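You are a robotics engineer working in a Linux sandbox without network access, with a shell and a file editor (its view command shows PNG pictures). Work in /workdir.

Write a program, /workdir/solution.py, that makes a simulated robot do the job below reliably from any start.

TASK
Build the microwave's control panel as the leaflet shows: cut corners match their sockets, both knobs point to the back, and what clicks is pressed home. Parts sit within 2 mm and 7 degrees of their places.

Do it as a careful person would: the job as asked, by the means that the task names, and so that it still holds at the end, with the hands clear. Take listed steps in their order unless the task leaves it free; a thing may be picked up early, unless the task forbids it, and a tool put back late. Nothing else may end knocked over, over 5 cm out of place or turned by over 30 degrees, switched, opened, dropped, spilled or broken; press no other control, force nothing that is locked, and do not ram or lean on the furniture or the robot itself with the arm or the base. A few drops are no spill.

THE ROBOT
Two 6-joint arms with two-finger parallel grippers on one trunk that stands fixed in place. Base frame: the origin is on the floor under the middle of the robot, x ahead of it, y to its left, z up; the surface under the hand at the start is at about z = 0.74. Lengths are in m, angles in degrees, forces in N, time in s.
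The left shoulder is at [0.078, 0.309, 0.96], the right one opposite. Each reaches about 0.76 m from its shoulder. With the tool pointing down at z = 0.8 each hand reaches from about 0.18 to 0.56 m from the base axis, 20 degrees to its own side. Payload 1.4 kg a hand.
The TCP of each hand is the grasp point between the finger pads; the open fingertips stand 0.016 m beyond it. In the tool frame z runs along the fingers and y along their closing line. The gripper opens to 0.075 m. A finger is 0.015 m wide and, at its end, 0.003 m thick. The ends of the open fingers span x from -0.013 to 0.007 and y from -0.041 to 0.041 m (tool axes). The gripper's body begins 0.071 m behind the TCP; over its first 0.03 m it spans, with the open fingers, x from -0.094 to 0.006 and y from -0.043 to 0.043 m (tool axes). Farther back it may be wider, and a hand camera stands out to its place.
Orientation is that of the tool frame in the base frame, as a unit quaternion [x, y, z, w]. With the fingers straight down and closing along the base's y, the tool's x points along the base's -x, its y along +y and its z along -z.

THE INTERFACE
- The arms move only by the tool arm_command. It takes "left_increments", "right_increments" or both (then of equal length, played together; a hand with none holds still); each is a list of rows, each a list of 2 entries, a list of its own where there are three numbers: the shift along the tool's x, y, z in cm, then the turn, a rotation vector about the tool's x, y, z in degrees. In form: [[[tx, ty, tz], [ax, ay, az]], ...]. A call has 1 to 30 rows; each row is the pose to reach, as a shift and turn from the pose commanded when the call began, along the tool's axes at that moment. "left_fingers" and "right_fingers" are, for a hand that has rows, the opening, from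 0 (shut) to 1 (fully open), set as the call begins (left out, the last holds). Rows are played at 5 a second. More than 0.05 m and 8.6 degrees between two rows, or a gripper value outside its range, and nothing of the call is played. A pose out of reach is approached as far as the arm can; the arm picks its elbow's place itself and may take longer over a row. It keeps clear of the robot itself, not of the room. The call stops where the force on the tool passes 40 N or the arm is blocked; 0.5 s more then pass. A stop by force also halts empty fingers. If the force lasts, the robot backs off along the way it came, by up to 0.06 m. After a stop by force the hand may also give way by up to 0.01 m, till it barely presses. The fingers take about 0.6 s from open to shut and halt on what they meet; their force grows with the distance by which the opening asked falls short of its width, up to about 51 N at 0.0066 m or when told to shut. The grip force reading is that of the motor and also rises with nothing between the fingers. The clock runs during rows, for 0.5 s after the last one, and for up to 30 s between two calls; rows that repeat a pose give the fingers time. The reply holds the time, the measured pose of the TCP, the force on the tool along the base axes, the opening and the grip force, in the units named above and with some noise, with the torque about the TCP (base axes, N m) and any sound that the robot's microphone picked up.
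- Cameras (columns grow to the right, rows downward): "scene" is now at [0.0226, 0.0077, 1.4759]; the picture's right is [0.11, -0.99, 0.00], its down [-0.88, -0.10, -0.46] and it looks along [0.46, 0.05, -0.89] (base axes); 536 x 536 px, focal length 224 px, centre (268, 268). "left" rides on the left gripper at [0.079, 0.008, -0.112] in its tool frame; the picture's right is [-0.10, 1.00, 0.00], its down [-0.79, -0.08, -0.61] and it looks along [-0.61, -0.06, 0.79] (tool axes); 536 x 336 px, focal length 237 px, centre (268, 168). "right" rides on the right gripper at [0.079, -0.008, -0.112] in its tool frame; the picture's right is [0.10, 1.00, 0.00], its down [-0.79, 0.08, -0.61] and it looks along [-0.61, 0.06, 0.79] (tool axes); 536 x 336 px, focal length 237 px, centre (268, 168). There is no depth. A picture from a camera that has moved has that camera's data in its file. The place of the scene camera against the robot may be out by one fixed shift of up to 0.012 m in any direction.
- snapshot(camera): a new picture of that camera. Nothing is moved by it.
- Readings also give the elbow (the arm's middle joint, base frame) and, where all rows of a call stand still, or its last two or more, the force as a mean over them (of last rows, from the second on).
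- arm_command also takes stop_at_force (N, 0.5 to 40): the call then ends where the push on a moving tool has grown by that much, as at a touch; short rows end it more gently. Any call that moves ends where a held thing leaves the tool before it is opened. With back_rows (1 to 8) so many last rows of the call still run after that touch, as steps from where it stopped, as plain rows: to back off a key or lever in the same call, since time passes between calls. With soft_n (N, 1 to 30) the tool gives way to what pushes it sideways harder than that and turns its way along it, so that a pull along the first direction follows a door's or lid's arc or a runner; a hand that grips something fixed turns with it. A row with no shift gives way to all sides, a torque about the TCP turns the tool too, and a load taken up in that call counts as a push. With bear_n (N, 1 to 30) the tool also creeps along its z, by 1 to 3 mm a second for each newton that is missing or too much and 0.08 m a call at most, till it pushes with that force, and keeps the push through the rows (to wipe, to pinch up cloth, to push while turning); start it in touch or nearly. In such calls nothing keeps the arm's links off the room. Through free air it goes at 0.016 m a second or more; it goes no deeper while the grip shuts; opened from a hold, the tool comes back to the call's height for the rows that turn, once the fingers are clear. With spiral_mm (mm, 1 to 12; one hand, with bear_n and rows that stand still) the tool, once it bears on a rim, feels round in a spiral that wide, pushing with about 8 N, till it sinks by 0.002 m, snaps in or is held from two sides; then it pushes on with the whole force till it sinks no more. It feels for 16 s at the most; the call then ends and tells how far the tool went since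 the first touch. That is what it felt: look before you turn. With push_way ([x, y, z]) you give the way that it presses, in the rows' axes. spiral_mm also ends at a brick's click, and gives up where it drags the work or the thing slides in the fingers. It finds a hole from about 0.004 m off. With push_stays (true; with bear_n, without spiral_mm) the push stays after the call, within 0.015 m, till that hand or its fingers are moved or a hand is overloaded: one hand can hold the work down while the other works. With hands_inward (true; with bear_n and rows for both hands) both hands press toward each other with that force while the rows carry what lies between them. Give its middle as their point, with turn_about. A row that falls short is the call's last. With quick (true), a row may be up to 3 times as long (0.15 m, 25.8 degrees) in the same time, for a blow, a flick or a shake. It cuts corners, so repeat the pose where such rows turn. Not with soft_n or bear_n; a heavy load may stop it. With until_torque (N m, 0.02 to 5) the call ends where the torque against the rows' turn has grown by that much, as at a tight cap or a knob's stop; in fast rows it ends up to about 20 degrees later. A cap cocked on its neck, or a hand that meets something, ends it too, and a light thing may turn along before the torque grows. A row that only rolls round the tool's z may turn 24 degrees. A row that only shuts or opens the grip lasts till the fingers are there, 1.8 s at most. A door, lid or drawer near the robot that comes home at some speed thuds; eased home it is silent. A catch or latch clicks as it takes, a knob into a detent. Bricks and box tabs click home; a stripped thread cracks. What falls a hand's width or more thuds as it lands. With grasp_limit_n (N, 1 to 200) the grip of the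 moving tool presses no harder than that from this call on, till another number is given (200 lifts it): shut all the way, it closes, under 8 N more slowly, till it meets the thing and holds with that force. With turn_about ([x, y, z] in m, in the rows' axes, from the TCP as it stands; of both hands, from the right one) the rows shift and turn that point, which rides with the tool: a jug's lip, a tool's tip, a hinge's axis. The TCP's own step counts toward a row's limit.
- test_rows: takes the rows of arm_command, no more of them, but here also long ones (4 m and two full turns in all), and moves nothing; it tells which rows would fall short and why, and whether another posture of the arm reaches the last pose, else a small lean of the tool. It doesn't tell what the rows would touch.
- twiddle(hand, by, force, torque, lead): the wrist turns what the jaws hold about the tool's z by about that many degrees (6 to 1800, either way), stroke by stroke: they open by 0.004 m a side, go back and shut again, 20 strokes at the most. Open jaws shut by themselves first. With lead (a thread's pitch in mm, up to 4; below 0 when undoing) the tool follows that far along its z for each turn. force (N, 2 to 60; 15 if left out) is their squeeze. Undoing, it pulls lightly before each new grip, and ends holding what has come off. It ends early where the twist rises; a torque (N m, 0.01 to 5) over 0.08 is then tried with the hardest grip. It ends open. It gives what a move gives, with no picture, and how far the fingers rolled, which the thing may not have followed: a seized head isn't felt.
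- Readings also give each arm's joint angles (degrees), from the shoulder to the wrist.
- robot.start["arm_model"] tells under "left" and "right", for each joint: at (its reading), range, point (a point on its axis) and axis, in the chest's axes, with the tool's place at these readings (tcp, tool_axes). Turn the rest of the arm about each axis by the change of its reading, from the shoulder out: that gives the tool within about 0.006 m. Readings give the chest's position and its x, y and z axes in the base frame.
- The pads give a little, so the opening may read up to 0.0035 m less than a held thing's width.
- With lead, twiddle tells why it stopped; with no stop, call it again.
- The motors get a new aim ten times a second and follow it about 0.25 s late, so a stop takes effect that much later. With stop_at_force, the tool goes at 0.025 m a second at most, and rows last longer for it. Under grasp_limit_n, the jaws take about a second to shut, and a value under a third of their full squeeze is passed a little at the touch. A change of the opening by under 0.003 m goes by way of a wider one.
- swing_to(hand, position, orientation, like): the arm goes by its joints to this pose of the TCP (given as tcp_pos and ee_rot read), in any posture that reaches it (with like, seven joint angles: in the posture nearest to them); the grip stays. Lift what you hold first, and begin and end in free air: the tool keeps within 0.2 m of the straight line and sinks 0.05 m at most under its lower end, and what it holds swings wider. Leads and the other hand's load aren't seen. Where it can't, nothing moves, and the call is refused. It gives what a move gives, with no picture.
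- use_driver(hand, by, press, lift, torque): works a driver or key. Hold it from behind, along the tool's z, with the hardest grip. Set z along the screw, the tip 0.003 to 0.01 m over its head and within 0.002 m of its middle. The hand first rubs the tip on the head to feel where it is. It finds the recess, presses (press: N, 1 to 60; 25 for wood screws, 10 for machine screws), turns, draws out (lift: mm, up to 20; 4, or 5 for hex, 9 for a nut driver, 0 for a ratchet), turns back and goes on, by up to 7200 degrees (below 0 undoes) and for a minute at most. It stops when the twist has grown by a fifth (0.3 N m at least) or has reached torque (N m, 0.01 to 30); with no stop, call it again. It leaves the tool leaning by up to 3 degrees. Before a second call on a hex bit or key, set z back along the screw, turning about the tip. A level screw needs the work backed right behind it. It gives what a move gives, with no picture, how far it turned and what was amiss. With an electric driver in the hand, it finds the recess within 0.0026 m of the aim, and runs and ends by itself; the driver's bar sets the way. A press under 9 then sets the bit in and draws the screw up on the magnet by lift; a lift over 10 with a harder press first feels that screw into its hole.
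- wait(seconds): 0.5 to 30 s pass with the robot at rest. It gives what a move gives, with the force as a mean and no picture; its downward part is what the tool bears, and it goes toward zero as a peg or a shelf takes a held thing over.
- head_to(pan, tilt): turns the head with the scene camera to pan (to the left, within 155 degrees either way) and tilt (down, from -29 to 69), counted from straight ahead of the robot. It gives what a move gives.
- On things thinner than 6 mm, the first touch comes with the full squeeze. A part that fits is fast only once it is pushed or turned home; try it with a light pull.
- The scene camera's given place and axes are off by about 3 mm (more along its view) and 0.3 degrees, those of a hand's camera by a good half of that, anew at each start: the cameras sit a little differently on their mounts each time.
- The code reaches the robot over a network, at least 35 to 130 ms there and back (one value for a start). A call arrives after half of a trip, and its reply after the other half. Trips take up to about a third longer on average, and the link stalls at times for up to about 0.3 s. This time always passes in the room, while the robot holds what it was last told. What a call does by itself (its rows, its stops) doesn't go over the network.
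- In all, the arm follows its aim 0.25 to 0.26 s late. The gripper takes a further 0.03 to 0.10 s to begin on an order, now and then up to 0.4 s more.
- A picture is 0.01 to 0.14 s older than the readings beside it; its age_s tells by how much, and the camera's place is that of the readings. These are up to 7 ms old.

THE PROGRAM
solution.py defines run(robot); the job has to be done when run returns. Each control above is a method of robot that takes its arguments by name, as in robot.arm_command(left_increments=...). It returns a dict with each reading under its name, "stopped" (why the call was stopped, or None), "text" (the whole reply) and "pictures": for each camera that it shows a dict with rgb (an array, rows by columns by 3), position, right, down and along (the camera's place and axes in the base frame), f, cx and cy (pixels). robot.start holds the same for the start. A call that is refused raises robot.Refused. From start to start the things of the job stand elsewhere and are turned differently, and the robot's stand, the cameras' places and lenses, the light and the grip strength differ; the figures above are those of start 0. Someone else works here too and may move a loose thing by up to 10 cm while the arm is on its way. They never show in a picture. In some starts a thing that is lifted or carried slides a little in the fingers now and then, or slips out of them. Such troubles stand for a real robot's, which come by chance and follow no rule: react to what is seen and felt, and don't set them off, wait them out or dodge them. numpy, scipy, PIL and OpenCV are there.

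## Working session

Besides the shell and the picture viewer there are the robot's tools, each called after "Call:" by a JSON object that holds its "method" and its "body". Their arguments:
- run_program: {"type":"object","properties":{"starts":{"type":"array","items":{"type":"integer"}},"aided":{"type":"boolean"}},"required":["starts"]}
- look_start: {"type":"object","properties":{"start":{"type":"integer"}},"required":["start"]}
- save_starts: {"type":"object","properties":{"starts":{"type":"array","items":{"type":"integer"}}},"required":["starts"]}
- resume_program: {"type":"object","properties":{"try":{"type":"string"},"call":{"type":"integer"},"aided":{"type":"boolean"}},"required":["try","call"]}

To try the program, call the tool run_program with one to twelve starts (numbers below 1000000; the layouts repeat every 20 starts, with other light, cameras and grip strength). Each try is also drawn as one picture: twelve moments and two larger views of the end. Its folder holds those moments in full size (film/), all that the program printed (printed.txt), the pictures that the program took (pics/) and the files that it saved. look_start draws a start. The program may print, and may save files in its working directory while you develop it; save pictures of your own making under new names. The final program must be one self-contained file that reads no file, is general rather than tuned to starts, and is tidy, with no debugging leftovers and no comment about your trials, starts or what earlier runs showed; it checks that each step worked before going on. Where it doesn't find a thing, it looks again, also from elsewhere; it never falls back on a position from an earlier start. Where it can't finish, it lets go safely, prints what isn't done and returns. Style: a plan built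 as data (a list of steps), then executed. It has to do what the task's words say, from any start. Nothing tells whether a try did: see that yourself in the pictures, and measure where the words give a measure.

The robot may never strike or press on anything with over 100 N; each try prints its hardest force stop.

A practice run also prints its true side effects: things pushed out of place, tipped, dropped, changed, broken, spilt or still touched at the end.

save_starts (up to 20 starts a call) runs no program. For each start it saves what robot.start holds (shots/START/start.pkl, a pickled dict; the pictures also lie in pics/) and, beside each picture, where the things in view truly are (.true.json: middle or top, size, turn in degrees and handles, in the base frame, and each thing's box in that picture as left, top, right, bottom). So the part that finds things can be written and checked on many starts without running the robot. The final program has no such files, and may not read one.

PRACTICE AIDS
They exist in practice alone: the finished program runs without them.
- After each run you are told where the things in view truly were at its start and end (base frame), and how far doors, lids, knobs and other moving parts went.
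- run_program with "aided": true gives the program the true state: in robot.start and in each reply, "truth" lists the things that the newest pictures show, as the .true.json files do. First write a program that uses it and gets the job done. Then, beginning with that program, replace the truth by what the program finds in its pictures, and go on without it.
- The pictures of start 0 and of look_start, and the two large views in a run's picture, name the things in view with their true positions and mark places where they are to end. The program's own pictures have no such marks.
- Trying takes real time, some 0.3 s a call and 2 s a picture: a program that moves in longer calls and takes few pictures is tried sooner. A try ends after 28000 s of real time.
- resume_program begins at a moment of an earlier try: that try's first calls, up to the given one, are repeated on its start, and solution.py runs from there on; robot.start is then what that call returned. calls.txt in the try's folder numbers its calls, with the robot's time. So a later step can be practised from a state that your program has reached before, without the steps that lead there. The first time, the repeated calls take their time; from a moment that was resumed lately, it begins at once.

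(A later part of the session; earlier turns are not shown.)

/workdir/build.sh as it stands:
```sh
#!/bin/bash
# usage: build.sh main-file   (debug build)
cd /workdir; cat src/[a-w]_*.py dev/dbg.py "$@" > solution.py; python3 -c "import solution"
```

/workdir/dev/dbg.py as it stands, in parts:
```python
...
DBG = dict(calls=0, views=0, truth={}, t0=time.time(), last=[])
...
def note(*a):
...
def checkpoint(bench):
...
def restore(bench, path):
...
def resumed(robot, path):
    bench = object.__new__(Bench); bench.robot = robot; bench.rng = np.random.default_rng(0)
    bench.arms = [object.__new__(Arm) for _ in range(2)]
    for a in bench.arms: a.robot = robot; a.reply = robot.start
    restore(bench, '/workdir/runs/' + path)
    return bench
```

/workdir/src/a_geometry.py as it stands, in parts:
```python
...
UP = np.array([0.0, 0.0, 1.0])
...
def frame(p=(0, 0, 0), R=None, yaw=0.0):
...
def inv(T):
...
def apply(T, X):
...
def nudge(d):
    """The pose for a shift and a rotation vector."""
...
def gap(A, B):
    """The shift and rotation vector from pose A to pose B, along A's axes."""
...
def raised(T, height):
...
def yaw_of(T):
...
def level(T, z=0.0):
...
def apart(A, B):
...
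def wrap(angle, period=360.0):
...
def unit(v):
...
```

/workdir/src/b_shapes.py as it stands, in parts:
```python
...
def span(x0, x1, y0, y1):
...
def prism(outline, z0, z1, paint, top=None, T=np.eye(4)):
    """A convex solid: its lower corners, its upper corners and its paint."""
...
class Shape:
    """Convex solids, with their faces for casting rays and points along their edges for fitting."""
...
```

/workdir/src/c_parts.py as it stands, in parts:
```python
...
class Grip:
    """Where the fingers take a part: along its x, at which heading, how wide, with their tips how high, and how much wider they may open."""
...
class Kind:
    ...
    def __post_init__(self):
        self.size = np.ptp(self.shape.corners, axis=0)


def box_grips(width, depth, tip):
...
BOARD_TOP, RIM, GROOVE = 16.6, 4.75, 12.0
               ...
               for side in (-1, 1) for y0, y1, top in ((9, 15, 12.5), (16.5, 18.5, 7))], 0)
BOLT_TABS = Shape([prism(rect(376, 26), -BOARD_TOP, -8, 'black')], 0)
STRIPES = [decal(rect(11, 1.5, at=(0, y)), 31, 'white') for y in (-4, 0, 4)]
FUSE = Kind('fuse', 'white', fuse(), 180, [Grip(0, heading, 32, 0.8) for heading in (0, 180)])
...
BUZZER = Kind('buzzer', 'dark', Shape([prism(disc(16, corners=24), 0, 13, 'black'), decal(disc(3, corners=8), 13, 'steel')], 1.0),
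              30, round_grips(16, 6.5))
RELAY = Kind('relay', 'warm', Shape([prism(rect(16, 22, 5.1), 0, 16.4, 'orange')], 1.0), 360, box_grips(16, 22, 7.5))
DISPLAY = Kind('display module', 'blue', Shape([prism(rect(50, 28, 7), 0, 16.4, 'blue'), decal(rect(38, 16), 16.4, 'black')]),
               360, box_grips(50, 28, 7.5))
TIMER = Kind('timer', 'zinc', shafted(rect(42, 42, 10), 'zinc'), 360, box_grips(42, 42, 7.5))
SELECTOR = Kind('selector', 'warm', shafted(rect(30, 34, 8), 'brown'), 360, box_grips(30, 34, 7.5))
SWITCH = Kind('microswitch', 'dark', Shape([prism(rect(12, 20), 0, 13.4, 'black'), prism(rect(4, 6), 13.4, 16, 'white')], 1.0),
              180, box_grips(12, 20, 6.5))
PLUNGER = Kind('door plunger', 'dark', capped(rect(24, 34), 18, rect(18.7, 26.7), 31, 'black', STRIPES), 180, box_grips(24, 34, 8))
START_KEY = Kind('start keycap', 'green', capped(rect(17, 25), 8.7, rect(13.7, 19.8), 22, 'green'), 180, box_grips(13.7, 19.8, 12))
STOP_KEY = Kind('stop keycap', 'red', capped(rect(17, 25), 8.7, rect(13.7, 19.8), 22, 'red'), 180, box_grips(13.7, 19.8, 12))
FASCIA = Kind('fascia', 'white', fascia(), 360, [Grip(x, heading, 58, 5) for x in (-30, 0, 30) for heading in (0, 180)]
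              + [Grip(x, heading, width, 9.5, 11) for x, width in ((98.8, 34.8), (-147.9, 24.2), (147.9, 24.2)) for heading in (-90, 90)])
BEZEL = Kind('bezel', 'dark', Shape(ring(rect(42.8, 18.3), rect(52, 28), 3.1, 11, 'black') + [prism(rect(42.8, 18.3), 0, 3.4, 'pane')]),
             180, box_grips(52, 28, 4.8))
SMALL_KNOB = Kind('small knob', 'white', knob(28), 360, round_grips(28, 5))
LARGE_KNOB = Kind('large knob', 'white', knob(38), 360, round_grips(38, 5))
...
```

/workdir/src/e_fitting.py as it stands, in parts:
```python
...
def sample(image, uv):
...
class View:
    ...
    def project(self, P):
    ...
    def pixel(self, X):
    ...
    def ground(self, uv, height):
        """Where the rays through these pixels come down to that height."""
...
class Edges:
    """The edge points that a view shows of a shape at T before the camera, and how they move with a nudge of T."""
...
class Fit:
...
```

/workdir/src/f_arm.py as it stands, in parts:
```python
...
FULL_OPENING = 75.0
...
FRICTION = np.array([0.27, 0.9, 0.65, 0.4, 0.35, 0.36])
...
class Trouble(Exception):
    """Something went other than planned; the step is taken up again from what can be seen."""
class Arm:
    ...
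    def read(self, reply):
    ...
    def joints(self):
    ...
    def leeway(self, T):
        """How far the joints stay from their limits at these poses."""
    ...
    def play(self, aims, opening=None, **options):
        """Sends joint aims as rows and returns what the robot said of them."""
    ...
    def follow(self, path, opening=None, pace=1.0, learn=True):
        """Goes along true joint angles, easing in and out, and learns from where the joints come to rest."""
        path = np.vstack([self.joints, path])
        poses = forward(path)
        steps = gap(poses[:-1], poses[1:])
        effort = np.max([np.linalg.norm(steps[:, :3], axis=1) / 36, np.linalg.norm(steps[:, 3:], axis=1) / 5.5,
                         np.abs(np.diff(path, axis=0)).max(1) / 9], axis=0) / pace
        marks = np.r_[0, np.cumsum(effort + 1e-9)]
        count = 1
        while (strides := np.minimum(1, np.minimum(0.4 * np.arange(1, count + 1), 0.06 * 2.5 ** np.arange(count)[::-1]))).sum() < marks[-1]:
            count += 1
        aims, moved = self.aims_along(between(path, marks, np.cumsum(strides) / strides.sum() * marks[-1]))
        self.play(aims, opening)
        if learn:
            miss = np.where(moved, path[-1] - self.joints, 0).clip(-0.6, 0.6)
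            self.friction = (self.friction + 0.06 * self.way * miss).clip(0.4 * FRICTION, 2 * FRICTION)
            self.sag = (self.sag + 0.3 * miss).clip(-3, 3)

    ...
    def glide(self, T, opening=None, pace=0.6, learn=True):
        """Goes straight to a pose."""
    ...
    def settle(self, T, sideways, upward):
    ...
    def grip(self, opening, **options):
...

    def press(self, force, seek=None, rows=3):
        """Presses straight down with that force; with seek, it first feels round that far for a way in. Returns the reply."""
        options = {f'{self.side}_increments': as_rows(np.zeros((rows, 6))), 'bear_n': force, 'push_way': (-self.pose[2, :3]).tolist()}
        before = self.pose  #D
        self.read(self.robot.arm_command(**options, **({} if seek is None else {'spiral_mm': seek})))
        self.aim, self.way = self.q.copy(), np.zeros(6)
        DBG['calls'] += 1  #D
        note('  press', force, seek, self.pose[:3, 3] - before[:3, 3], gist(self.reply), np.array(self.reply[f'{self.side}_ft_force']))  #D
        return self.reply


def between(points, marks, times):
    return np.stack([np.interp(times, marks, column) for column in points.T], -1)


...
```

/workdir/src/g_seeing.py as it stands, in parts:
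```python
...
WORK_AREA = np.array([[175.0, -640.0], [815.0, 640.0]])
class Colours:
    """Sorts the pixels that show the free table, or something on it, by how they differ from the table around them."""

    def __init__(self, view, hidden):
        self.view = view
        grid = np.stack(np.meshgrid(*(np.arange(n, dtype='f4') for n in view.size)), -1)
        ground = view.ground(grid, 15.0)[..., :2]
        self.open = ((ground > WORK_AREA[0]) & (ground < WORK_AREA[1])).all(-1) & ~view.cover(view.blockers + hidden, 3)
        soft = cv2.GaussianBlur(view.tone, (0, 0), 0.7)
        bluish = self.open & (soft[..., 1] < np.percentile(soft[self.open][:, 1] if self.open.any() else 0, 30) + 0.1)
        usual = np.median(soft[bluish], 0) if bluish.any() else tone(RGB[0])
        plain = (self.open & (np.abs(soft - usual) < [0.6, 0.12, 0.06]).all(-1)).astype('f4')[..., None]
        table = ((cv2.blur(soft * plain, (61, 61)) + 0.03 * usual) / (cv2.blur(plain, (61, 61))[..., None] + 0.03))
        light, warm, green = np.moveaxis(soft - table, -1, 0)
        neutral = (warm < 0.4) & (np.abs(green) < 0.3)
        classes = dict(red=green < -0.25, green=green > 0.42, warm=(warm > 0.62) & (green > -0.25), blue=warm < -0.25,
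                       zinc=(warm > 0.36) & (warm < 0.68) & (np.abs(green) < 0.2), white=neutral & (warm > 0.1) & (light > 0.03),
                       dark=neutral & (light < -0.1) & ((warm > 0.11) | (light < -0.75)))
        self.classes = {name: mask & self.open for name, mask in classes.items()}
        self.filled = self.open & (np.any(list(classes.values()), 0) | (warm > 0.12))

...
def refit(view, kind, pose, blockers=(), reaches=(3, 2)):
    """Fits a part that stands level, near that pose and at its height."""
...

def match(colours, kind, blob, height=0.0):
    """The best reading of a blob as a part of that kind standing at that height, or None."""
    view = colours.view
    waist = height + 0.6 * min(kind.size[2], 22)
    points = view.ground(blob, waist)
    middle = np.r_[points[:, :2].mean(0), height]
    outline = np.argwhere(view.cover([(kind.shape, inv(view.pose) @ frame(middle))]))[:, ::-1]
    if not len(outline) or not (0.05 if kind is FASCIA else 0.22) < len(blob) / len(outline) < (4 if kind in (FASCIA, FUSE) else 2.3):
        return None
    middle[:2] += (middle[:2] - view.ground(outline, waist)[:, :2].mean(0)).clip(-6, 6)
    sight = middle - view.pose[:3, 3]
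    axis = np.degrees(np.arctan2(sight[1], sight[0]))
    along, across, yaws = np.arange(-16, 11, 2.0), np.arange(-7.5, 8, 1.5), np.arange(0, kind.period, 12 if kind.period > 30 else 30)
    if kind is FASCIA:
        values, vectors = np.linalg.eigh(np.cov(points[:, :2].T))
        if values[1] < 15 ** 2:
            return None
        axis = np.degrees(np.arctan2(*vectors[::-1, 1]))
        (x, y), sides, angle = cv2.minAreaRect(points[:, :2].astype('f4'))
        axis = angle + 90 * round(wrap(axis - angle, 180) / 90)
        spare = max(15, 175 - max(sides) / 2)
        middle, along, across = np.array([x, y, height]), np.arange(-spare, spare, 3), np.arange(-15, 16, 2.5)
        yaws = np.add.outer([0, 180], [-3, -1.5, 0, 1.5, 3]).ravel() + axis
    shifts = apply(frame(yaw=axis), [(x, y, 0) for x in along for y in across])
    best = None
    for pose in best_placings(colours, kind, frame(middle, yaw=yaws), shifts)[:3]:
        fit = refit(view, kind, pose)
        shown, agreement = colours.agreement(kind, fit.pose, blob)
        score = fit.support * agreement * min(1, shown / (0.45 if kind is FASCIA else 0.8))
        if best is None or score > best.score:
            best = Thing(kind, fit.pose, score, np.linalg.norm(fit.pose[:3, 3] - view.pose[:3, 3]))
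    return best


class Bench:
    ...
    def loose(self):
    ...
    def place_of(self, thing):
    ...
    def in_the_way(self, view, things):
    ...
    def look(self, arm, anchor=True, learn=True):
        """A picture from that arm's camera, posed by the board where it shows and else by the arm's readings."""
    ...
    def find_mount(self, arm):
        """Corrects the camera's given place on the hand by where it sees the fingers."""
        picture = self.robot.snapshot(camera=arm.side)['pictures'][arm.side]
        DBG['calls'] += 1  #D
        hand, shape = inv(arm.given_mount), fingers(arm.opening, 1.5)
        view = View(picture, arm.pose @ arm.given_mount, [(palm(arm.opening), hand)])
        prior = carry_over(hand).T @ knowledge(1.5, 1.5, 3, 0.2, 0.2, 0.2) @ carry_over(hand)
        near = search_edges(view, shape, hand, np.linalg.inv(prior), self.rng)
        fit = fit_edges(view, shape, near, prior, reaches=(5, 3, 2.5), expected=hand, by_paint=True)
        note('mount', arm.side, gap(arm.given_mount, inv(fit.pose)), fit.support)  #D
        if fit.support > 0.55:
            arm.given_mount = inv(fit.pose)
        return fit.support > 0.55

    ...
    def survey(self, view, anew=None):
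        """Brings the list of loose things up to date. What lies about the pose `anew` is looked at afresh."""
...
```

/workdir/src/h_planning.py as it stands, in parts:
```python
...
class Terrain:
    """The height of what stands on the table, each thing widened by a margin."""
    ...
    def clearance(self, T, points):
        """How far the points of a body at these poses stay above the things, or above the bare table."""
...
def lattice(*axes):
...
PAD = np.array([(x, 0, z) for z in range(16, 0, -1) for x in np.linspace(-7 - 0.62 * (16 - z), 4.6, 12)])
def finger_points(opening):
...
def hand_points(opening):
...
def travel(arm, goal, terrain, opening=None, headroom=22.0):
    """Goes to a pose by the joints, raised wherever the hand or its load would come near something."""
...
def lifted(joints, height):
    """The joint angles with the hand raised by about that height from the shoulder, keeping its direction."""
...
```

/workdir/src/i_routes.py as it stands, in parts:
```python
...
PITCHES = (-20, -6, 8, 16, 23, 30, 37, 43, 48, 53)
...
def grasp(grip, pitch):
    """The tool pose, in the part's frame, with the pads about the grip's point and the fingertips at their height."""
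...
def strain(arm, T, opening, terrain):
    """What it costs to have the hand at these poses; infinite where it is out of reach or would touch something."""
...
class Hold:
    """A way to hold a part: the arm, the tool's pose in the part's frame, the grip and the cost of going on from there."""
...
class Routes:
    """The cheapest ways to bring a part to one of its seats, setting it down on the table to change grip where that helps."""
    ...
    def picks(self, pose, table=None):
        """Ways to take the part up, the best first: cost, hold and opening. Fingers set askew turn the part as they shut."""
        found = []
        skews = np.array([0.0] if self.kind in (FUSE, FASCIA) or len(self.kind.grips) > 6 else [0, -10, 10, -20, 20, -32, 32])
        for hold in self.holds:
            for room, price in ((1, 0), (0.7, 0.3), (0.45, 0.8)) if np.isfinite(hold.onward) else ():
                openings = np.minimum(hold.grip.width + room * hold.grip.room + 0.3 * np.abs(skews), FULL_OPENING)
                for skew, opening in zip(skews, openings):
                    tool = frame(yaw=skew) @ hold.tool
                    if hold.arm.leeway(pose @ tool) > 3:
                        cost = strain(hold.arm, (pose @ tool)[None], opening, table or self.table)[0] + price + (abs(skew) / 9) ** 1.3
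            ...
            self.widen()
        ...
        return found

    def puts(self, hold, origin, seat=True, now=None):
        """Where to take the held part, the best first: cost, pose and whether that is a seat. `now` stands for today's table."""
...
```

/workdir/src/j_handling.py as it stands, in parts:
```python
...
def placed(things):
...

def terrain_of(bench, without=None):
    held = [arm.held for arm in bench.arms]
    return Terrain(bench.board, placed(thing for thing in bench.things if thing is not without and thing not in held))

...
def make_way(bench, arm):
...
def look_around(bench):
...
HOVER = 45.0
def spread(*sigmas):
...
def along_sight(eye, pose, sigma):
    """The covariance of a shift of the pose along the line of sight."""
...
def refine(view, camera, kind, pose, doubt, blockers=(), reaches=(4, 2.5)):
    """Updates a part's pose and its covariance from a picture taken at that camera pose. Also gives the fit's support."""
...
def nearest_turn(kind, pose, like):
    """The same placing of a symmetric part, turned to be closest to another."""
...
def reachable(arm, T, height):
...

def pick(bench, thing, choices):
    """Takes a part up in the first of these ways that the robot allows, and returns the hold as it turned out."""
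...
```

```bash
cd /workdir && python3 - <<'E'
s=open('src/g_seeing.py').read()
s=s.replace('''        self.classes = {name: mask & self.open for name, mask in classes.items()}
''','''        for contour in cv2.findContours((classes['white'] & self.open).astype('u1'), cv2.RETR_EXTERNAL, cv2.CHAIN_APPROX_NONE)[0]:
            if (ground[contour[:, 0, 1], contour[:, 0, 0], 0] > WORK_AREA[1, 0] - 12).sum() > 40:
                self.open = cv2.drawContours(self.open.astype('u1'), [contour], 0, 0, cv2.FILLED) > 0
        self.classes = {name: mask & self.open for name, mask in classes.items()}
''')
s=s.replace('''by how they differ from the table around them."""
''','''by how they differ from the table around them.

    A white sheet that runs out over the table's back edge is the leaflet, and is left out.
    """
''')
s=s.replace('''def match(colours''','''def by_pointer(view, kind, pose):
    """A knob's pose, turned to where a dark line crosses its top."""
    turned = pose @ frame(yaw=np.arange(0, 360, 2.0))
    line = [(0, share * kind.size[0], kind.size[2]) for share in np.linspace(0.2, 0.42, 6)]
    light = sample(view.tone, view.pixel(apply(turned, line)))[..., 0]
    return turned[np.median(np.minimum(np.roll(light, 10, 0), np.roll(light, -10, 0)) - light, 1).argmax()]


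def recognise(view, kind, pose, blockers=()):
    """Fits a part near a known pose by its edges alone, as glare can wash out its colour, and tries which way round it lies."""
    edges = Edges(view, kind.shape, inv(view.pose) @ pose, view.blockers + list(blockers))
    if len(edges.uv) < 12:
        return Fit(pose, None, 0.0, 0)
    shifts = lattice(np.arange(-12, 12.1, 1.0), np.arange(-12, 12.1, 1.0), [0])
    uv = view.project(edges.P + (shifts @ view.pose[:3, :3])[:, None])
    soft = cv2.GaussianBlur(view.tone, (0, 0), 0.8)
    score = np.tanh(np.linalg.norm(sample(soft, uv + 1.2 * edges.normal) - sample(soft, uv - 1.2 * edges.normal), axis=2) / 0.25).mean(1)
    starts = [pose, *frame(shifts[score.argmax()]) @ pose @ frame(yaw=np.array([0, -7, 7] if kind is not FASCIA else [0]))]
    best = max((refit(view, kind, start, blockers, (4, 3, 2)) for start in starts), key=lambda fit: fit.support)
    if kind in (SMALL_KNOB, LARGE_KNOB):
        return refit(view, kind, by_pointer(view, kind, best.pose), blockers)
    others = [refit(view, kind, best.pose @ frame(yaw=yaw), blockers) for yaw in range(90, int(kind.period), 90)]
    note('  recognise', kind.name, gap(pose, best.pose), best.support, [o.support for o in others])  #D
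    return max([best, *others], key=lambda fit: fit.support + 0.02 * (fit is best))


def match(colours''')
s=s.replace('''        fit = refit(view, kind, pose)
        shown, agreement''','''        fit = refit(view, kind, pose)
        if kind in (SMALL_KNOB, LARGE_KNOB):
            fit = refit(view, kind, by_pointer(view, kind, fit.pose))
        shown, agreement''')
s=s.replace("12 if kind.period > 30 else 30)","12 if len(kind.grips) < 12 or kind is FASCIA else 360)")
s=s.replace("if fit.support > 0.55:\n                break","if fit.support > (0.55 if vague or attempt else 0.45):\n                break")
open('src/g_seeing.py','w').write(s)

s=open('src/c_parts.py').read()
s=s.replace('''        self.size = np.ptp(self.shape.corners, axis=0)
''','''        self.size = np.ptp(self.shape.corners, axis=0)
        self.round = any(grip.heading % 90 for grip in self.grips)
''')
open('src/c_parts.py','w').write(s)
s=open('src/g_seeing.py').read()
s=s.replace("12 if len(kind.grips) < 12 or kind is FASCIA else 360)","360 if kind.round else 12)")
open('src/g_seeing.py','w').write(s)
s=open('src/i_routes.py').read()
s=s.replace("len(self.kind.grips) > 6","self.kind.round")
open('src/i_routes.py','w').write(s)

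s=open('src/f_arm.py').read()
s=s.replace('''        self.play(aims, opening)
        if learn:''','''        before = (self.q, self.aim, self.sag, self.friction, path[0])  #D
        self.play(aims, opening)
        trace_move(self, before, aims, path, moved, learn)  #D
        if learn:''')
a=s.index("    def press(self"); b=s.index("def between")
s=s[:a].rstrip()+'\n\n\n'+s[b:]
open('src/f_arm.py','w').write(s)

s=open('dev/dbg.py').read()
s=s.replace("    restore(bench, '/workdir/runs/' + path)\n","    restore(bench, '/workdir/runs/' + path)\n    for a in bench.arms: a.read(robot.start)\n")
s+='''def trace_move(arm, before, aims, path, moved, learn):
    with open('moves.pk', 'ab') as f: pickle.dump(dict(side=arm.side, before=before, aims=aims, goal=path[-1], q=arm.q, joints=arm.joints, way=arm.way, moved=moved, learn=learn, call=DBG['calls'], held=arm.held is not None), f)
def truth_at(goal, r=14):
    return [(t['name'][-6:], np.array(t['centre']) * 1000, np.array(t['foot_top_z']) * 1000, t['yaw'], t['tilt']) for t in DBG['last'] if apart(frame(np.array(t['centre']) * 1000), goal) < r]
'''
open('dev/dbg.py','w').write(s)

s=open('src/j_handling.py').read()
a=s.index("def pick(bench")
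s=s[:a]+'''def rise(arm, height):
    """Lifts the hand straight up, or as nearly so as the arm reaches."""
    T = raised(arm.pose, height)
    if arm.leeway(T) > 0:
        arm.glide(T, learn=False)
    else:
        arm.follow(lifted(arm.joints[None], np.array([height])), pace=0.6, learn=False)


def inspect(bench, arm, thing):
    """Looks at a loose part from close by, and returns the view if it lies as known."""
    kind, view = thing.kind, bench.look(arm)
    neighbours = [other for other in bench.things if other is not thing and 20 < apart(bench.place_of(other), thing.pose) < 120]
    fit = recognise(view, kind, thing.pose, bench.in_the_way(view, neighbours))
    note('  inspect', fit.pose[:3, 3], yaw_of(fit.pose), fit.support, truth_at(fit.pose, 25))  #D
    if fit.support < 0.6:
        bench.things.remove(thing)
        bench.survey(view)
        raise Trouble(f'the {kind.name} is not where it was')
    before, thing.pose = thing.pose, nearest_turn(kind, fit.pose, thing.pose)
    thing.score, thing.distance = fit.support, 200
    if abs(wrap(yaw_of(thing.pose) - yaw_of(before))) > 12:
        raise Trouble(f'the {kind.name} lies another way round')
    return view


def pick(bench, thing, choices):
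    """Takes a part up in the first of these ways that the robot allows, and returns the hold as it turned out."""
    kind = thing.kind
    for cost, hold, opening in choices[:12]:
        if reachable(hold.arm, thing.pose @ hold.tool, HOVER):
            break
    else:
        raise Trouble(f'no hand can take the {kind.name}')
    arm = hold.arm
    note('PICK', kind.name, thing.pose[:2, 3], yaw_of(thing.pose), arm.side, 'cost', cost, 'width', hold.grip.width, 'opening', opening, 'pitch', np.degrees(np.arcsin(-hold.tool[2, 0])), 'heading', wrap(yaw_of(thing.pose @ hold.tool) - 180))  #D
    make_way(bench, arm)
    travel(arm, raised(thing.pose @ hold.tool, HOVER), terrain_of(bench), opening)
    view = inspect(bench, arm, thing)
    doubt = along_sight(view.pose[:3, 3], thing.pose, 1.0 if view.anchored else 2.0) + spread(0.5, 0.5, 0.3, 0.6, 0.6, 2)
    pose = view.to_arm @ thing.pose
    blockers = [other for other in bench.things if other is not thing and 20 < apart(other.pose, pose) < 120]

    def follow_up(motion):
        view = bench.look(arm, anchor=False)
        new, new_doubt, support = refine(view, view.pose, kind, pose, doubt + motion, bench.in_the_way(view, blockers))
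        note('  track', gap(pose, new), support, 'z', new[2, 3], 'tool', gap(new @ hold.tool, arm.pose))  #D
        if support < 0.4:
            raise Trouble(f'lost sight of the {kind.name}')
        return new, new_doubt

    arm.settle(raised(level(pose, pose[2, 3]) @ hold.tool, 14), 2.5, 4)
    pose, doubt = follow_up(spread(0.5, 0.5, 0.3, 0.1, 0.1, 0.3))
    for _ in range(3):
        arm.settle(level(pose, pose[2, 3]) @ hold.tool, 1.8, 1.1)
        pose, doubt = follow_up(spread(0.4, 0.4, 0.25, 0.1, 0.1, 0.3))
        miss = arm.pose[:3, 3] - (pose @ hold.tool)[:3, 3]
        if np.hypot(*miss[:2]) < 2.5 and abs(miss[2]) < 1.5:
            break
    arm.grip(0)
    note('  gripped', arm.opening, arm.reply[f'{arm.side}_grasp_force'])  #D
    if abs(arm.opening + 1.5 - hold.grip.width) > 6:
        raise Trouble(f'the fingers missed the {kind.name}')
    pose = squeezed(kind, hold.grip, pose, arm.pose)
    pose, doubt = follow_up(spread(1.5, 1.5, 0.2, 0.5, 0.5, 1 if kind is FASCIA else 4))
    arm.held, arm.in_hand, arm.hand_doubt = thing, inv(arm.pose) @ pose, doubt
    rise(arm, 25)
    check_hold(arm, bench.look(arm, anchor=False))
    return Hold(arm, inv(arm.in_hand), hold.grip)


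def squeezed(kind, grip, pose, tool):
    """Where shutting fingers leave a part: midway between them and, unless it is round, square to them."""
    middle = frame([grip.x, 0, grip.tip])
    pose = frame(-tool[:3, 1] * (inv(tool) @ pose @ middle)[1, 3] * [1, 1, 0]) @ pose
    return pose if kind.round else pose @ middle @ frame(yaw=wrap(yaw_of(tool @ frame(yaw=90)) - yaw_of(pose), 90)) @ inv(middle)


def check_hold(arm, view):
    """Measures anew how the part sits in the hand."""
    kind = arm.held.kind
    if arm.opening < 3:
        raise Trouble(f'the {kind.name} slipped out')
    new, doubt, support = refine(view, arm.mount, kind, arm.in_hand, arm.hand_doubt + spread(0.25, 0.25, 0.25, 0.7, 0.7, 0.5))
    note('  in hand', gap(arm.in_hand, new), support, 'opening', arm.opening)  #D
    if support < 0.35:
        raise Trouble(f'the {kind.name} has shifted in the fingers')
    arm.in_hand, arm.hand_doubt = new, doubt


def let_go(bench, hold, pose):
    """Opens the fingers as far as there is room and rises straight up, leaving the part at that pose."""
    arm, terrain = hold.arm, terrain_of(bench, margin=1.5)
    tool = raised(pose @ inv(arm.in_hand), 3)
    openings = np.minimum(hold.grip.width + hold.grip.room * np.array([0.7, 0.5, 0.35, 0.2]), FULL_OPENING)
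    arm.grip(next((opening for opening in openings if terrain.clearance(tool, finger_points(opening)) > 0), openings[-1]))
    thing, arm.held = arm.held, None
    thing.pose = pose
    rise(arm, 32)
    return thing


def put(bench, hold, spot):
    """Sets the held part down on the table."""
    arm = hold.arm
    note('PUT', spot[:2, 3], yaw_of(spot))  #D
    travel(arm, raised(spot, 20) @ inv(arm.in_hand), terrain_of(bench))
    view = bench.look(arm)
    check_hold(arm, view)
    down = view.to_arm @ spot @ inv(arm.in_hand)
    arm.work([(4, raised(down, 2), 0 * UP), (3, down, -2.5 * UP), (2, down, -2.5 * UP), (2, down, 0 * UP)], foot_of(hold))
    note('  down', gap(view.to_arm @ spot, arm.pose @ arm.in_hand))  #D
    let_go(bench, hold, level(inv(view.to_arm) @ arm.pose @ arm.in_hand))


def foot_of(hold):
    """The point of the held part's foot that lies under the fingers, in the tool's frame."""
    return apply(hold.arm.in_hand, [hold.grip.x, 0, 0])


'''
s=s.replace('''def terrain_of(bench, without=None):
    held = [arm.held for arm in bench.arms]
    return Terrain(bench.board, placed(thing for thing in bench.things if thing is not without and thing not in held))''','''def terrain_of(bench, margin=4.0):
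    held = [arm.held for arm in bench.arms]
    return Terrain(bench.board, placed(thing for thing in bench.things if thing not in held), margin)''')
open('src/j_handling.py','w').write(s)
E
cat > src/k_seating.py <<'E'
# ---------------------------------------------------------------- seating parts


@dataclass
class Step:
    """One part of the leaflet.

    x: its place along the board; foot: its foot's height over the board when home; entry: that height when it first meets its seat;
    way: how it is brought in; plug: the size of what has to mate; press: the force that clicks it home, if it clicks.
    """
    kind: Kind
    x: float
    foot: float
    entry: float
    way: callable
    plug: tuple = None
    press: float = 0.0

    def seats(self, board):
        return board @ frame([self.x, 0, self.foot], yaw=np.arange(0, 360, self.kind.period))


def shove(pose, force=0.0, along=(0, 0), rows=2):
    """A stroke in the seat's frame: the part goes to the pose while it is pressed down and pushed sideways."""
    return rows, pose, np.array([*along, -force], float)


def canted(step, corner, offset, height):
    """The part at its seat's mouth with one corner dipped, drawn back from that corner by the offset."""
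    plug = np.array(step.plug or step.kind.size[:2])
    slope = np.degrees(np.arctan(np.clip(0.11 * plug.min(), 1.5, 3.0) / plug)) * corner
    return nudge([*(-offset * corner), step.entry - step.foot + height, -slope[1], slope[0], 0])


def corner_first(step, sense, offset):
    """Ways in that dip one corner, slide it against the seat's walls and then stand the part up; errors of some mm don't matter."""
    for corner in np.array([(1, -1), (-1, 1), (-1, -1), (1, 1)]) * (0.71 if step.kind.round else 1):
        along = sense * unit(corner)
        yield canted(step, corner, sense * offset, 7), [
            shove(canted(step, corner, sense * offset, -0.5), 3, rows=4), shove(canted(step, corner, -0.6 * sense, -1), 3, 3.5 * along, 5),
            shove(canted(step, corner, -0.6 * sense, -1.5), 3, 3.5 * along), shove(frame([0, 0, step.entry - step.foot - 3]), 4, 1.5 * along, 4),
            shove(frame(), 7, rows=4), shove(frame(), 7)]


def into_socket(step):
    return corner_first(step, 1, 2.6)


def over_peg(step):
    return corner_first(step, -1, 2.0)


def straight_down(step):
    """Ways in that come down level, at first on the spot and then a little to either side."""
    rise = step.entry - step.foot
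    for x in (0, 1.2, -1.2, 0):
        yield frame([x, 0, rise + 4]), [shove(frame([x, 0, rise - 1]), 2, rows=4), shove(frame([0, 0, rise - 2]), 3), shove(frame(), 6, rows=6),
                                        shove(frame(), 6)]


def measure(bench, arm, pose, learn=False):
    """A view, and by how much the held part misses the pose in it."""
    view = bench.look(arm, learn=learn)
    check_hold(arm, view)
    miss = gap(pose, view.pose @ inv(arm.mount) @ arm.in_hand)
    note('  MISS', view.anchored, miss, truth_at(pose))  #D
    return view, miss


def clicked(said):
    return 'click' in said.lower()


def seat(bench, hold, step, goal):
    """Brings the held part into its seat and presses it. Tells whether it clicked; raises Trouble if it does not go in."""
    arm, rise_to_mouth = hold.arm, step.entry - step.foot
    note('SEAT', yaw_of(goal), 'pitch', np.degrees(np.arcsin(-hold.tool[2, 0])), 'heading', wrap(yaw_of(goal @ hold.tool) - 180), 'leeway', arm.leeway(goal @ hold.tool), 'tip', apply(hold.tool, PAD)[:, 2].min())  #D
    travel(arm, raised(goal, rise_to_mouth + 16) @ inv(arm.in_hand), terrain_of(bench))
    view, _ = measure(bench, arm, goal, learn=True)
    checkpoint(bench)  #D
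    terrain = terrain_of(bench, margin=1.0)

    def awkwardness(way):
        tool = goal @ way[1][0][1] @ inv(arm.in_hand)
        squeeze = terrain.clearance(raised(tool, 1), hand_points(arm.opening + 1.5)) < 0
        return 3 * squeeze + 6 * (arm.leeway(tool) < 1) + unit(way[1][1][2][:2]) @ inv(arm.in_hand)[:2, 0]

    def work(strokes):
        return arm.work([(rows, view.to_arm @ goal @ pose @ inv(arm.in_hand), goal[:3, :3] @ force) for rows, pose, force in strokes], foot_of(hold))

    for start, strokes in sorted(step.way(step), key=awkwardness):
        note(' way', gap(frame(), start), strokes[1][2])  #D
        for _ in range(3):
            arm.settle(view.to_arm @ goal @ start @ inv(arm.in_hand), 1.0, 2.5)
            view, miss = measure(bench, arm, goal @ start)
            if np.hypot(*miss[:2]) < 1.5:
                break
        said = work(strokes + [shove(frame(), rows=3)])
        view, miss = measure(bench, arm, goal)
        if clicked(said) or miss[2] < rise_to_mouth - 2.3 and np.hypot(*miss[:2]) < 3.5:
            break
        rise(arm, 10)
    else:
        raise Trouble(f'the {step.kind.name} does not go in')
    if step.press and not clicked(said):
        said = work([shove(frame(), step.press, rows=8), shove(frame(), step.press), shove(frame(), rows=5)])
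        measure(bench, arm, goal)
    let_go(bench, hold, goal).fitted = True
    return clicked(said)


def poke(bench, point, force, headings):
    """Presses on a point with the shut fingertips, and returns what was heard."""
    terrain = terrain_of(bench, margin=1.0)
    tools = frame(point) @ np.array([grasp(Grip(0, heading, 0, 0), pitch) for heading in headings for pitch in PITCHES])
    tips = np.array([PAD[(PAD @ tool[2, :3]).argmin()] for tool in tools])
    tools = frame(point - apply(tools, tips[:, None])[:, 0]) @ tools
    costs = np.array([strain(arm, raised(tools, 3), 0, terrain) for arm in bench.arms])
    costs += 0.5 * np.array([[apart(arm.pose, frame(point)) > 100] for arm in bench.arms])
    for side, i in np.column_stack(np.unravel_index(np.argsort(costs, None)[:8], costs.shape)):
        if np.isfinite(costs[side, i]) and reachable(bench.arms[side], tools[i], 20):
            break
    else:
        raise Trouble('no hand can press there')
    arm = bench.arms[side]
    note('POKE', point, arm.side, 'pitch', np.degrees(np.arcsin(-tools[i][2, 0])), 'heading', wrap(yaw_of(tools[i]) - 180))  #D
    make_way(bench, arm)
    travel(arm, raised(tools[i], 18), terrain_of(bench), 0)
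    tool = bench.look(arm, learn=False).to_arm @ tools[i]
    arm.settle(raised(tool, 6), 1.0, 2.5)
    said = arm.work([(4, tool, -3 * UP), (8, tool, -force * UP), (2, tool, -force * UP), (5, tool, 0 * UP)], tips[i])
    note('  poked', gap(tool, arm.pose))  #D
    rise(arm, 30)
    return said


def check_seat(bench, arm, thing):
    """Looks how a part that has been let go sits, and returns by how much it misses its place."""
    view = bench.look(arm, learn=False)
    others = bench.in_the_way(view, [other for other in bench.things if other.fitted and other is not thing])
    pose, _, support = refine(view, view.pose, thing.kind, thing.pose, spread(1, 1, 2, 2, 2, 2), others)
    note('  AFTER', gap(thing.pose, pose), support, truth_at(thing.pose))  #D
    return gap(thing.pose, pose), support


E
cat > dev/x_job.py <<'E'
PLAN = [
    Step(FUSE, -18, 5, 11, straight_down, press=12),
    Step(BUZZER, 50, 0, RIM, into_socket, press=25),
    Step(RELAY, -74, 0, RIM, into_socket, press=25),
    Step(DISPLAY, -114, 0, RIM, into_socket, press=25),
    Step(TIMER, 14, 0, RIM, into_socket, press=25),
    Step(SELECTOR, -44, 0, RIM, into_socket, press=25),
    Step(SWITCH, 74, 0, RIM, into_socket, press=25),
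    Step(SWITCH, 98, 0, RIM, into_socket, press=25),
    Step(PLUNGER, 126, 0, RIM, into_socket, press=25),
    Step(START_KEY, 98, 9, 14, over_peg, (12, 20), press=25),
    Step(STOP_KEY, 74, 9, 14, over_peg, (12, 20), press=25),
    Step(FASCIA, 0, 7, 20.8, straight_down, press=25),
    Step(BEZEL, -114, 20, 23, into_socket, (42.8, 18.3), press=25),
    Step(SMALL_KNOB, -44, 24.5, 34, over_peg, (6, 6), press=25),
    Step(LARGE_KNOB, 14, 24.5, 34, over_peg, (6, 6), press=25),
]


def fit(bench, step):
    kind = step.kind
    for attempt in range(8):
        try:
            if not any(t.kind is kind for t in bench.loose()):
                look_around(bench)
            thing = max((t for t in bench.loose() if t.kind is kind), key=lambda t: t.score)
            routes = Routes(bench, kind, step.seats(bench.board), placed(t for t in bench.things if t is not thing))
            hold = pick(bench, thing, routes.picks(thing.pose))
        except Trouble as e:
            note('TROUBLE', e)
            if 'round' in str(e) or 'not where' in str(e): continue
            raise
        for cost, pose, is_seat in routes.puts(hold, thing.pose):
            if reachable(hold.arm, pose @ hold.tool, 25):
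                break
        if is_seat:
            click = seat(bench, hold, step, pose)
            check_seat(bench, hold.arm, thing)
            if kind is FUSE and not click:
                poke(bench, apply(thing.pose, [0, 0, 6]), 20, [0])
                check_seat(bench, hold.arm, thing)
            return
        put(bench, hold, pose)


def run(robot):
    bench = resumed(robot, '009_start0/ck0070.pk')
    for arm in bench.arms: arm.friction = FRICTION.copy()
    bench.things = [t for t in bench.things if t.score > 0.42]
    for step in PLAN:
        fit(bench, step)
        checkpoint(bench)
E
./build.sh dev/x_job.py
```

```text
(no output)
```

Call:
{"method": "resume_program", "body": {"try": "009_start0", "call": 70, "aided": true}}

```text
start 0: the program crashed; ended at 149 s after 0 calls; force stops 0; side effects: none; picture: runs/019_start0/film.png
truly, at the start (base frame, m): power selector middle [0.571, 0.163, 0.758], turned -176.0 degrees; clockwork timer middle [0.347, 0.347, 0.758], turned -66.0 degrees; stop keycap middle [0.683, 0.011, 0.751], turned 75.0 degrees; start keycap middle [0.553, -0.163, 0.751], turned 163.0 degrees; door plunger middle [0.375, -0.255, 0.756], turned -137.0 degrees; display module middle [0.496, 0.216, 0.749], turned -107.0 degrees; relay middle [0.37, 0.099, 0.748], turned -9.0 degrees; buzzer middle [0.342, 0.18, 0.747], turned -49.0 degrees; line fuse middle [0.502, 0.342, 0.755], turned -62.0 degrees; microswitch middle [0.383, -0.164, 0.748], turned -18.0 degrees; fascia middle [0.618, -0.048, 0.748], turned -90.0 degrees; display bezel middle [0.754, -0.238, 0.746], turned -159.0 degrees; small knob middle [0.278, -0.018, 0.749], turned -98.0 degrees; large knob middle [0.547, -0.353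, 0.749], turned -42.0 degrees; grooved block middle [0.502, 0.342, 0.747], turned -62.0 degrees
truly, at the end (base frame, m): power selector middle [0.571, 0.163, 0.758], turned -176.0 degrees; clockwork timer middle [0.347, 0.347, 0.758], turned -66.0 degrees; stop keycap middle [0.683, 0.011, 0.751], turned 75.0 degrees; start keycap middle [0.553, -0.163, 0.751], turned 163.0 degrees; door plunger middle [0.375, -0.255, 0.756], turned -137.0 degrees; display module middle [0.496, 0.216, 0.749], turned -107.0 degrees; relay middle [0.37, 0.099, 0.748], turned -9.0 degrees; line fuse middle [0.502, 0.342, 0.755], turned -62.0 degrees; microswitch middle [0.49, -0.234, 0.748], turned 51.0 degrees; fascia middle [0.618, -0.048, 0.748], turned -90.0 degrees; display bezel middle [0.754, -0.238, 0.746], turned -159.0 degrees; small knob middle [0.278, -0.018, 0.749], turned -98.0 degrees; large knob middle [0.547, -0.353, 0.749], turned -42.0 degrees; grooved block middle [0.502, 0.342, 0.747], turned -62.0 degrees
Traceback (most recent call last):
  File "solution.py", line 1703, in run
    fit(bench, step)
    ~~~^^^^^^^^^^^^^
  File "solution.py", line 1680, in fit
    hold = pick(bench, thing, routes.picks(thing.pose))
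  File "solution.py", line 1367, in pick
    raise Trouble(f'no hand can take the {kind.name}')
<run_path>.Trouble: no hand can take the fuse
```

```bash
cd /workdir; grep -v "settle\|anchor \|in hand\|saw\|track\|CHECK" runs/019_start0/log.txt | sed 's/\.00\b//g' | cut -c1-200
```

```text
c70 v31 TROUBLE no hand can take the fuse
```

```bash
cd /workdir && python3 - <<'E'
s=open('src/c_parts.py').read()
a=s.index("CLIPS = "); b=s.index("BOLT_TABS")
s=s[:a]+"CLIPS = Shape([prism(span(-22.5, -13.5, side * 9, side * 15), 0, 12.5, 'steel') for side in (-1, 1)], 0)\n"+s[b:]
open('src/c_parts.py','w').write(s)
E
./build.sh dev/x_job.py; cat > dev/lg.sh <<'E'
#!/bin/bash
# lg.sh RUN [extra exclusion]
grep -v "settle\|anchor \|in hand\|saw\|track\|CHECK\|recognise\|gone\| fuse 0\.${2:+\|$2}" /workdir/runs/$1/log.txt | sed 's/\.00\b//g; s/\([0-9]\.[0-9]\)[0-9]\b/\1/g' | cut -c1-190
E
chmod +x dev/lg.sh; python3 dev/show.py 018_start0 5 150,270,210,340 78r 75r
```

```text
(no output)
```

Call:
{"method": "resume_program", "body": {"try": "009_start0", "call": 70, "aided": true}}

```text
start 0: the program crashed; ended at 204 s after 48 calls; force stops 0; side effects: cp fuse is still touched; picture: runs/020_start0/film.png
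truly, at the start (base frame, m): power selector middle [0.571, 0.163, 0.758], turned -176.0 degrees; clockwork timer middle [0.347, 0.347, 0.758], turned -66.0 degrees; stop keycap middle [0.683, 0.011, 0.751], turned 75.0 degrees; start keycap middle [0.553, -0.163, 0.751], turned 163.0 degrees; door plunger middle [0.375, -0.255, 0.756], turned -137.0 degrees; display module middle [0.496, 0.216, 0.749], turned -107.0 degrees; relay middle [0.37, 0.099, 0.748], turned -9.0 degrees; buzzer middle [0.342, 0.18, 0.747], turned -49.0 degrees; line fuse middle [0.502, 0.342, 0.755], turned -62.0 degrees; microswitch middle [0.383, -0.164, 0.748], turned -18.0 degrees; fascia middle [0.618, -0.048, 0.748], turned -90.0 degrees; display bezel middle [0.754, -0.238, 0.746], turned -159.0 degrees; small knob middle [0.278, -0.018, 0.749], turned -98.0 degrees; large knob middle [0.547, -0.353, 0.749], turned -42.0 degrees; grooved block middle [0.502, 0.342, 0.747], turned -62.0 degrees
truly, at the end (base frame, m): power selector middle [0.571, 0.163, 0.758], turned -176.0 degrees; stop keycap middle [0.683, 0.011, 0.751], turned 75.0 degrees; start keycap middle [0.553, -0.163, 0.751], turned 163.0 degrees; door plunger middle [0.375, -0.255, 0.756], turned -137.0 degrees; display module middle [0.496, 0.216, 0.749], turned -107.0 degrees; relay middle [0.37, 0.099, 0.748], turned -9.0 degrees; line fuse middle [0.504, 0.003, 0.782], turned -91.0 degrees; microswitch middle [0.49, -0.234, 0.748], turned 51.0 degrees; microswitch middle [0.383, -0.164, 0.748], turned -18.0 degrees; fascia middle [0.618, -0.048, 0.748], turned -90.0 degrees; display bezel middle [0.754, -0.238, 0.746], turned -159.0 degrees; small knob middle [0.278, -0.018, 0.749], turned -98.0 degrees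; large knob middle [0.547, -0.353, 0.749], turned -42.0 degrees; leaflet middle [0.829, 0.028, 0.873], turned -86.0 degrees
Traceback (most recent call last):
  File "solution.py", line 1702, in run
    fit(bench, step)
    ~~~^^^^^^^^^^^^^
  File "solution.py", line 1688, in fit
    click = seat(bench, hold, step, pose)
  File "solution.py", line 1556, in seat
    raise Trouble(f'the {step.kind.name} does not go in')
<run_path>.Trouble: the fuse does not go in
```

```bash
cd /workdir; dev/lg.sh 020_start0
```

```text
c71 v31 PICK fuse [512.8 335.2] 116.2 left cost 0.1 width 32 opening 52 pitch 30 heading -63.7
c76 v32   inspect [512.7 334.2 12.0] 115.9 0.8 [[e fuse [502 342 755] [752 758] -62 0] [ block [502 342 747] [740 754] -62 0]]
c87 v35   gripped 30.7 51.1
c91 v37 SEAT 88.8 pitch 29.6 heading -95.5 leeway 25.1 tip -0.6
c94 v38   MISS True [0.1 0.0 20.7 -0.0 -0.5 0.1] [[e fuse [505 0 786] [783 790] -93 2]]
c94 v38  way [0 0 10 0 0 0] [0 0 -3]
c98 v39   MISS True [-1.1 0.0 1.0 0.6 0.2 0.3] [[e fuse [505 -1 777] [773 780] -93 2]]
c100 v40   MISS True [1.5 0.5 4.9 0.4 0.1 -0.5] []
c101 v40  way [1.2 0 10 0 0 0] [0 0 -3]
c103 v41   MISS True [-0.0 0.2 -0.0 0.2 0.3 -0.4] [[e fuse [505 2 776] [772 780] -93 2]]
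c105 v42   MISS True [2.2 1.4 5.1 0.2 0.3 0.0] []
c106 v42  way [-1.2 0 10 0 0 0] [0 0 -3]
c111 v43   MISS True [1.0 0.6 -2.3 0.1 0.3 -0.2] [[e fuse [505 0 774] [770 778] -92 3]]
c113 v44   MISS True [-0.2 -0.4 3.8 0.1 1.2 -0.0] [[e fuse [506 0 770] [766 774] -92 3]]
c114 v44  way [0 0 10 0 0 0] [0 0 -3]
c115 v45   MISS True [1.2 0.8 0.0 0.6 0.4 -0.2] []
c117 v46   MISS True [2.1 1.5 4.6 0.1 -0.6 -0.1] []
```

```bash
cd /workdir && grep "track\|in hand\|settle" runs/020_start0/log.txt | head -32 | cut -c1-170;  python3 dev/show.py 020_start0 4 100,200,210,340 33 35 36 39 40r 44r
```

```text
c76 v32   settle [1.17 4.39 30.33]
c77 v32   settle [-3.28 0.90 -3.63]
c78 v32   settle [-0.42 -0.78 -1.58]
c79 v33   track [-0.14 -0.20 0.68 -0.08 0.01 -0.58] 0.79 z 12.70 tool [-6.21 -0.94 -9.97 -0.18 0.04 -0.53]
c79 v33   settle [-0.72 -0.77 11.73]
c80 v33   settle [3.45 0.01 1.96]
c81 v33   settle [-0.50 -0.03 -1.26]
c82 v33   settle [1.51 0.28 2.08]
c83 v33   settle [0.01 0.75 0.56]
c84 v34   track [-0.44 0.69 -1.23 -0.02 0.01 -0.11] 0.81 z 11.47 tool [0.06 1.04 -2.10 -0.16 -0.03 -0.31]
c84 v34   settle [0.43 1.43 1.78]
c85 v34   settle [-0.44 1.08 0.11]
c86 v35   track [-0.15 0.03 0.11 -0.05 0.01 0.03] 0.78 z 11.58 tool [1.13 0.14 -0.66 -0.03 0.26 -0.19]
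c88 v36   track [-0.01 0.07 0.01 0.22 0.01 4.21] 0.83 z 11.59 tool [2.77 0.75 -0.10 2.17 0.26 3.60]
c90 v37   in hand [-0.01 -0.08 0.12 0.28 0.05 0.02] 0.79 opening 30.70
c94 v38   in hand [-0.10 0.01 -0.32 -0.19 0.23 -0.26] 0.83 opening 30.70
c94 v38   settle [-0.15 0.10 10.85]
c95 v38   settle [-1.79 -0.13 0.63]
c96 v38   settle [2.54 -1.99 -0.84]
c97 v38   settle [0.35 -0.77 1.27]
c98 v39   in hand [-0.07 0.02 0.05 0.28 0.03 0.23] 0.86 opening 30.70
c100 v40   in hand [-0.19 0.10 -0.37 0.23 0.49 -0.56] 0.83 opening 30.70
c101 v40   settle [-1.98 1.29 -0.56]
c102 v40   settle [0.08 0.19 0.93]
c103 v41   in hand [-0.14 0.00 -0.03 0.13 0.48 -0.34] 0.85 opening 30.70
c105 v42   in hand [-0.22 0.13 -0.16 0.01 0.70 -0.51] 0.82 opening 30.70
c106 v42   settle [-2.63 2.30 5.41]
c107 v42   settle [2.90 -2.28 6.19]
c108 v42   settle [-2.72 1.24 -1.91]
c109 v42   settle [-1.90 1.65 -2.60]
c110 v42   settle [0.04 0.41 -1.00]
c111 v43   in hand [-0.12 -0.03 -0.10 0.18 0.78 -0.16] 0.85 opening 30.70
```

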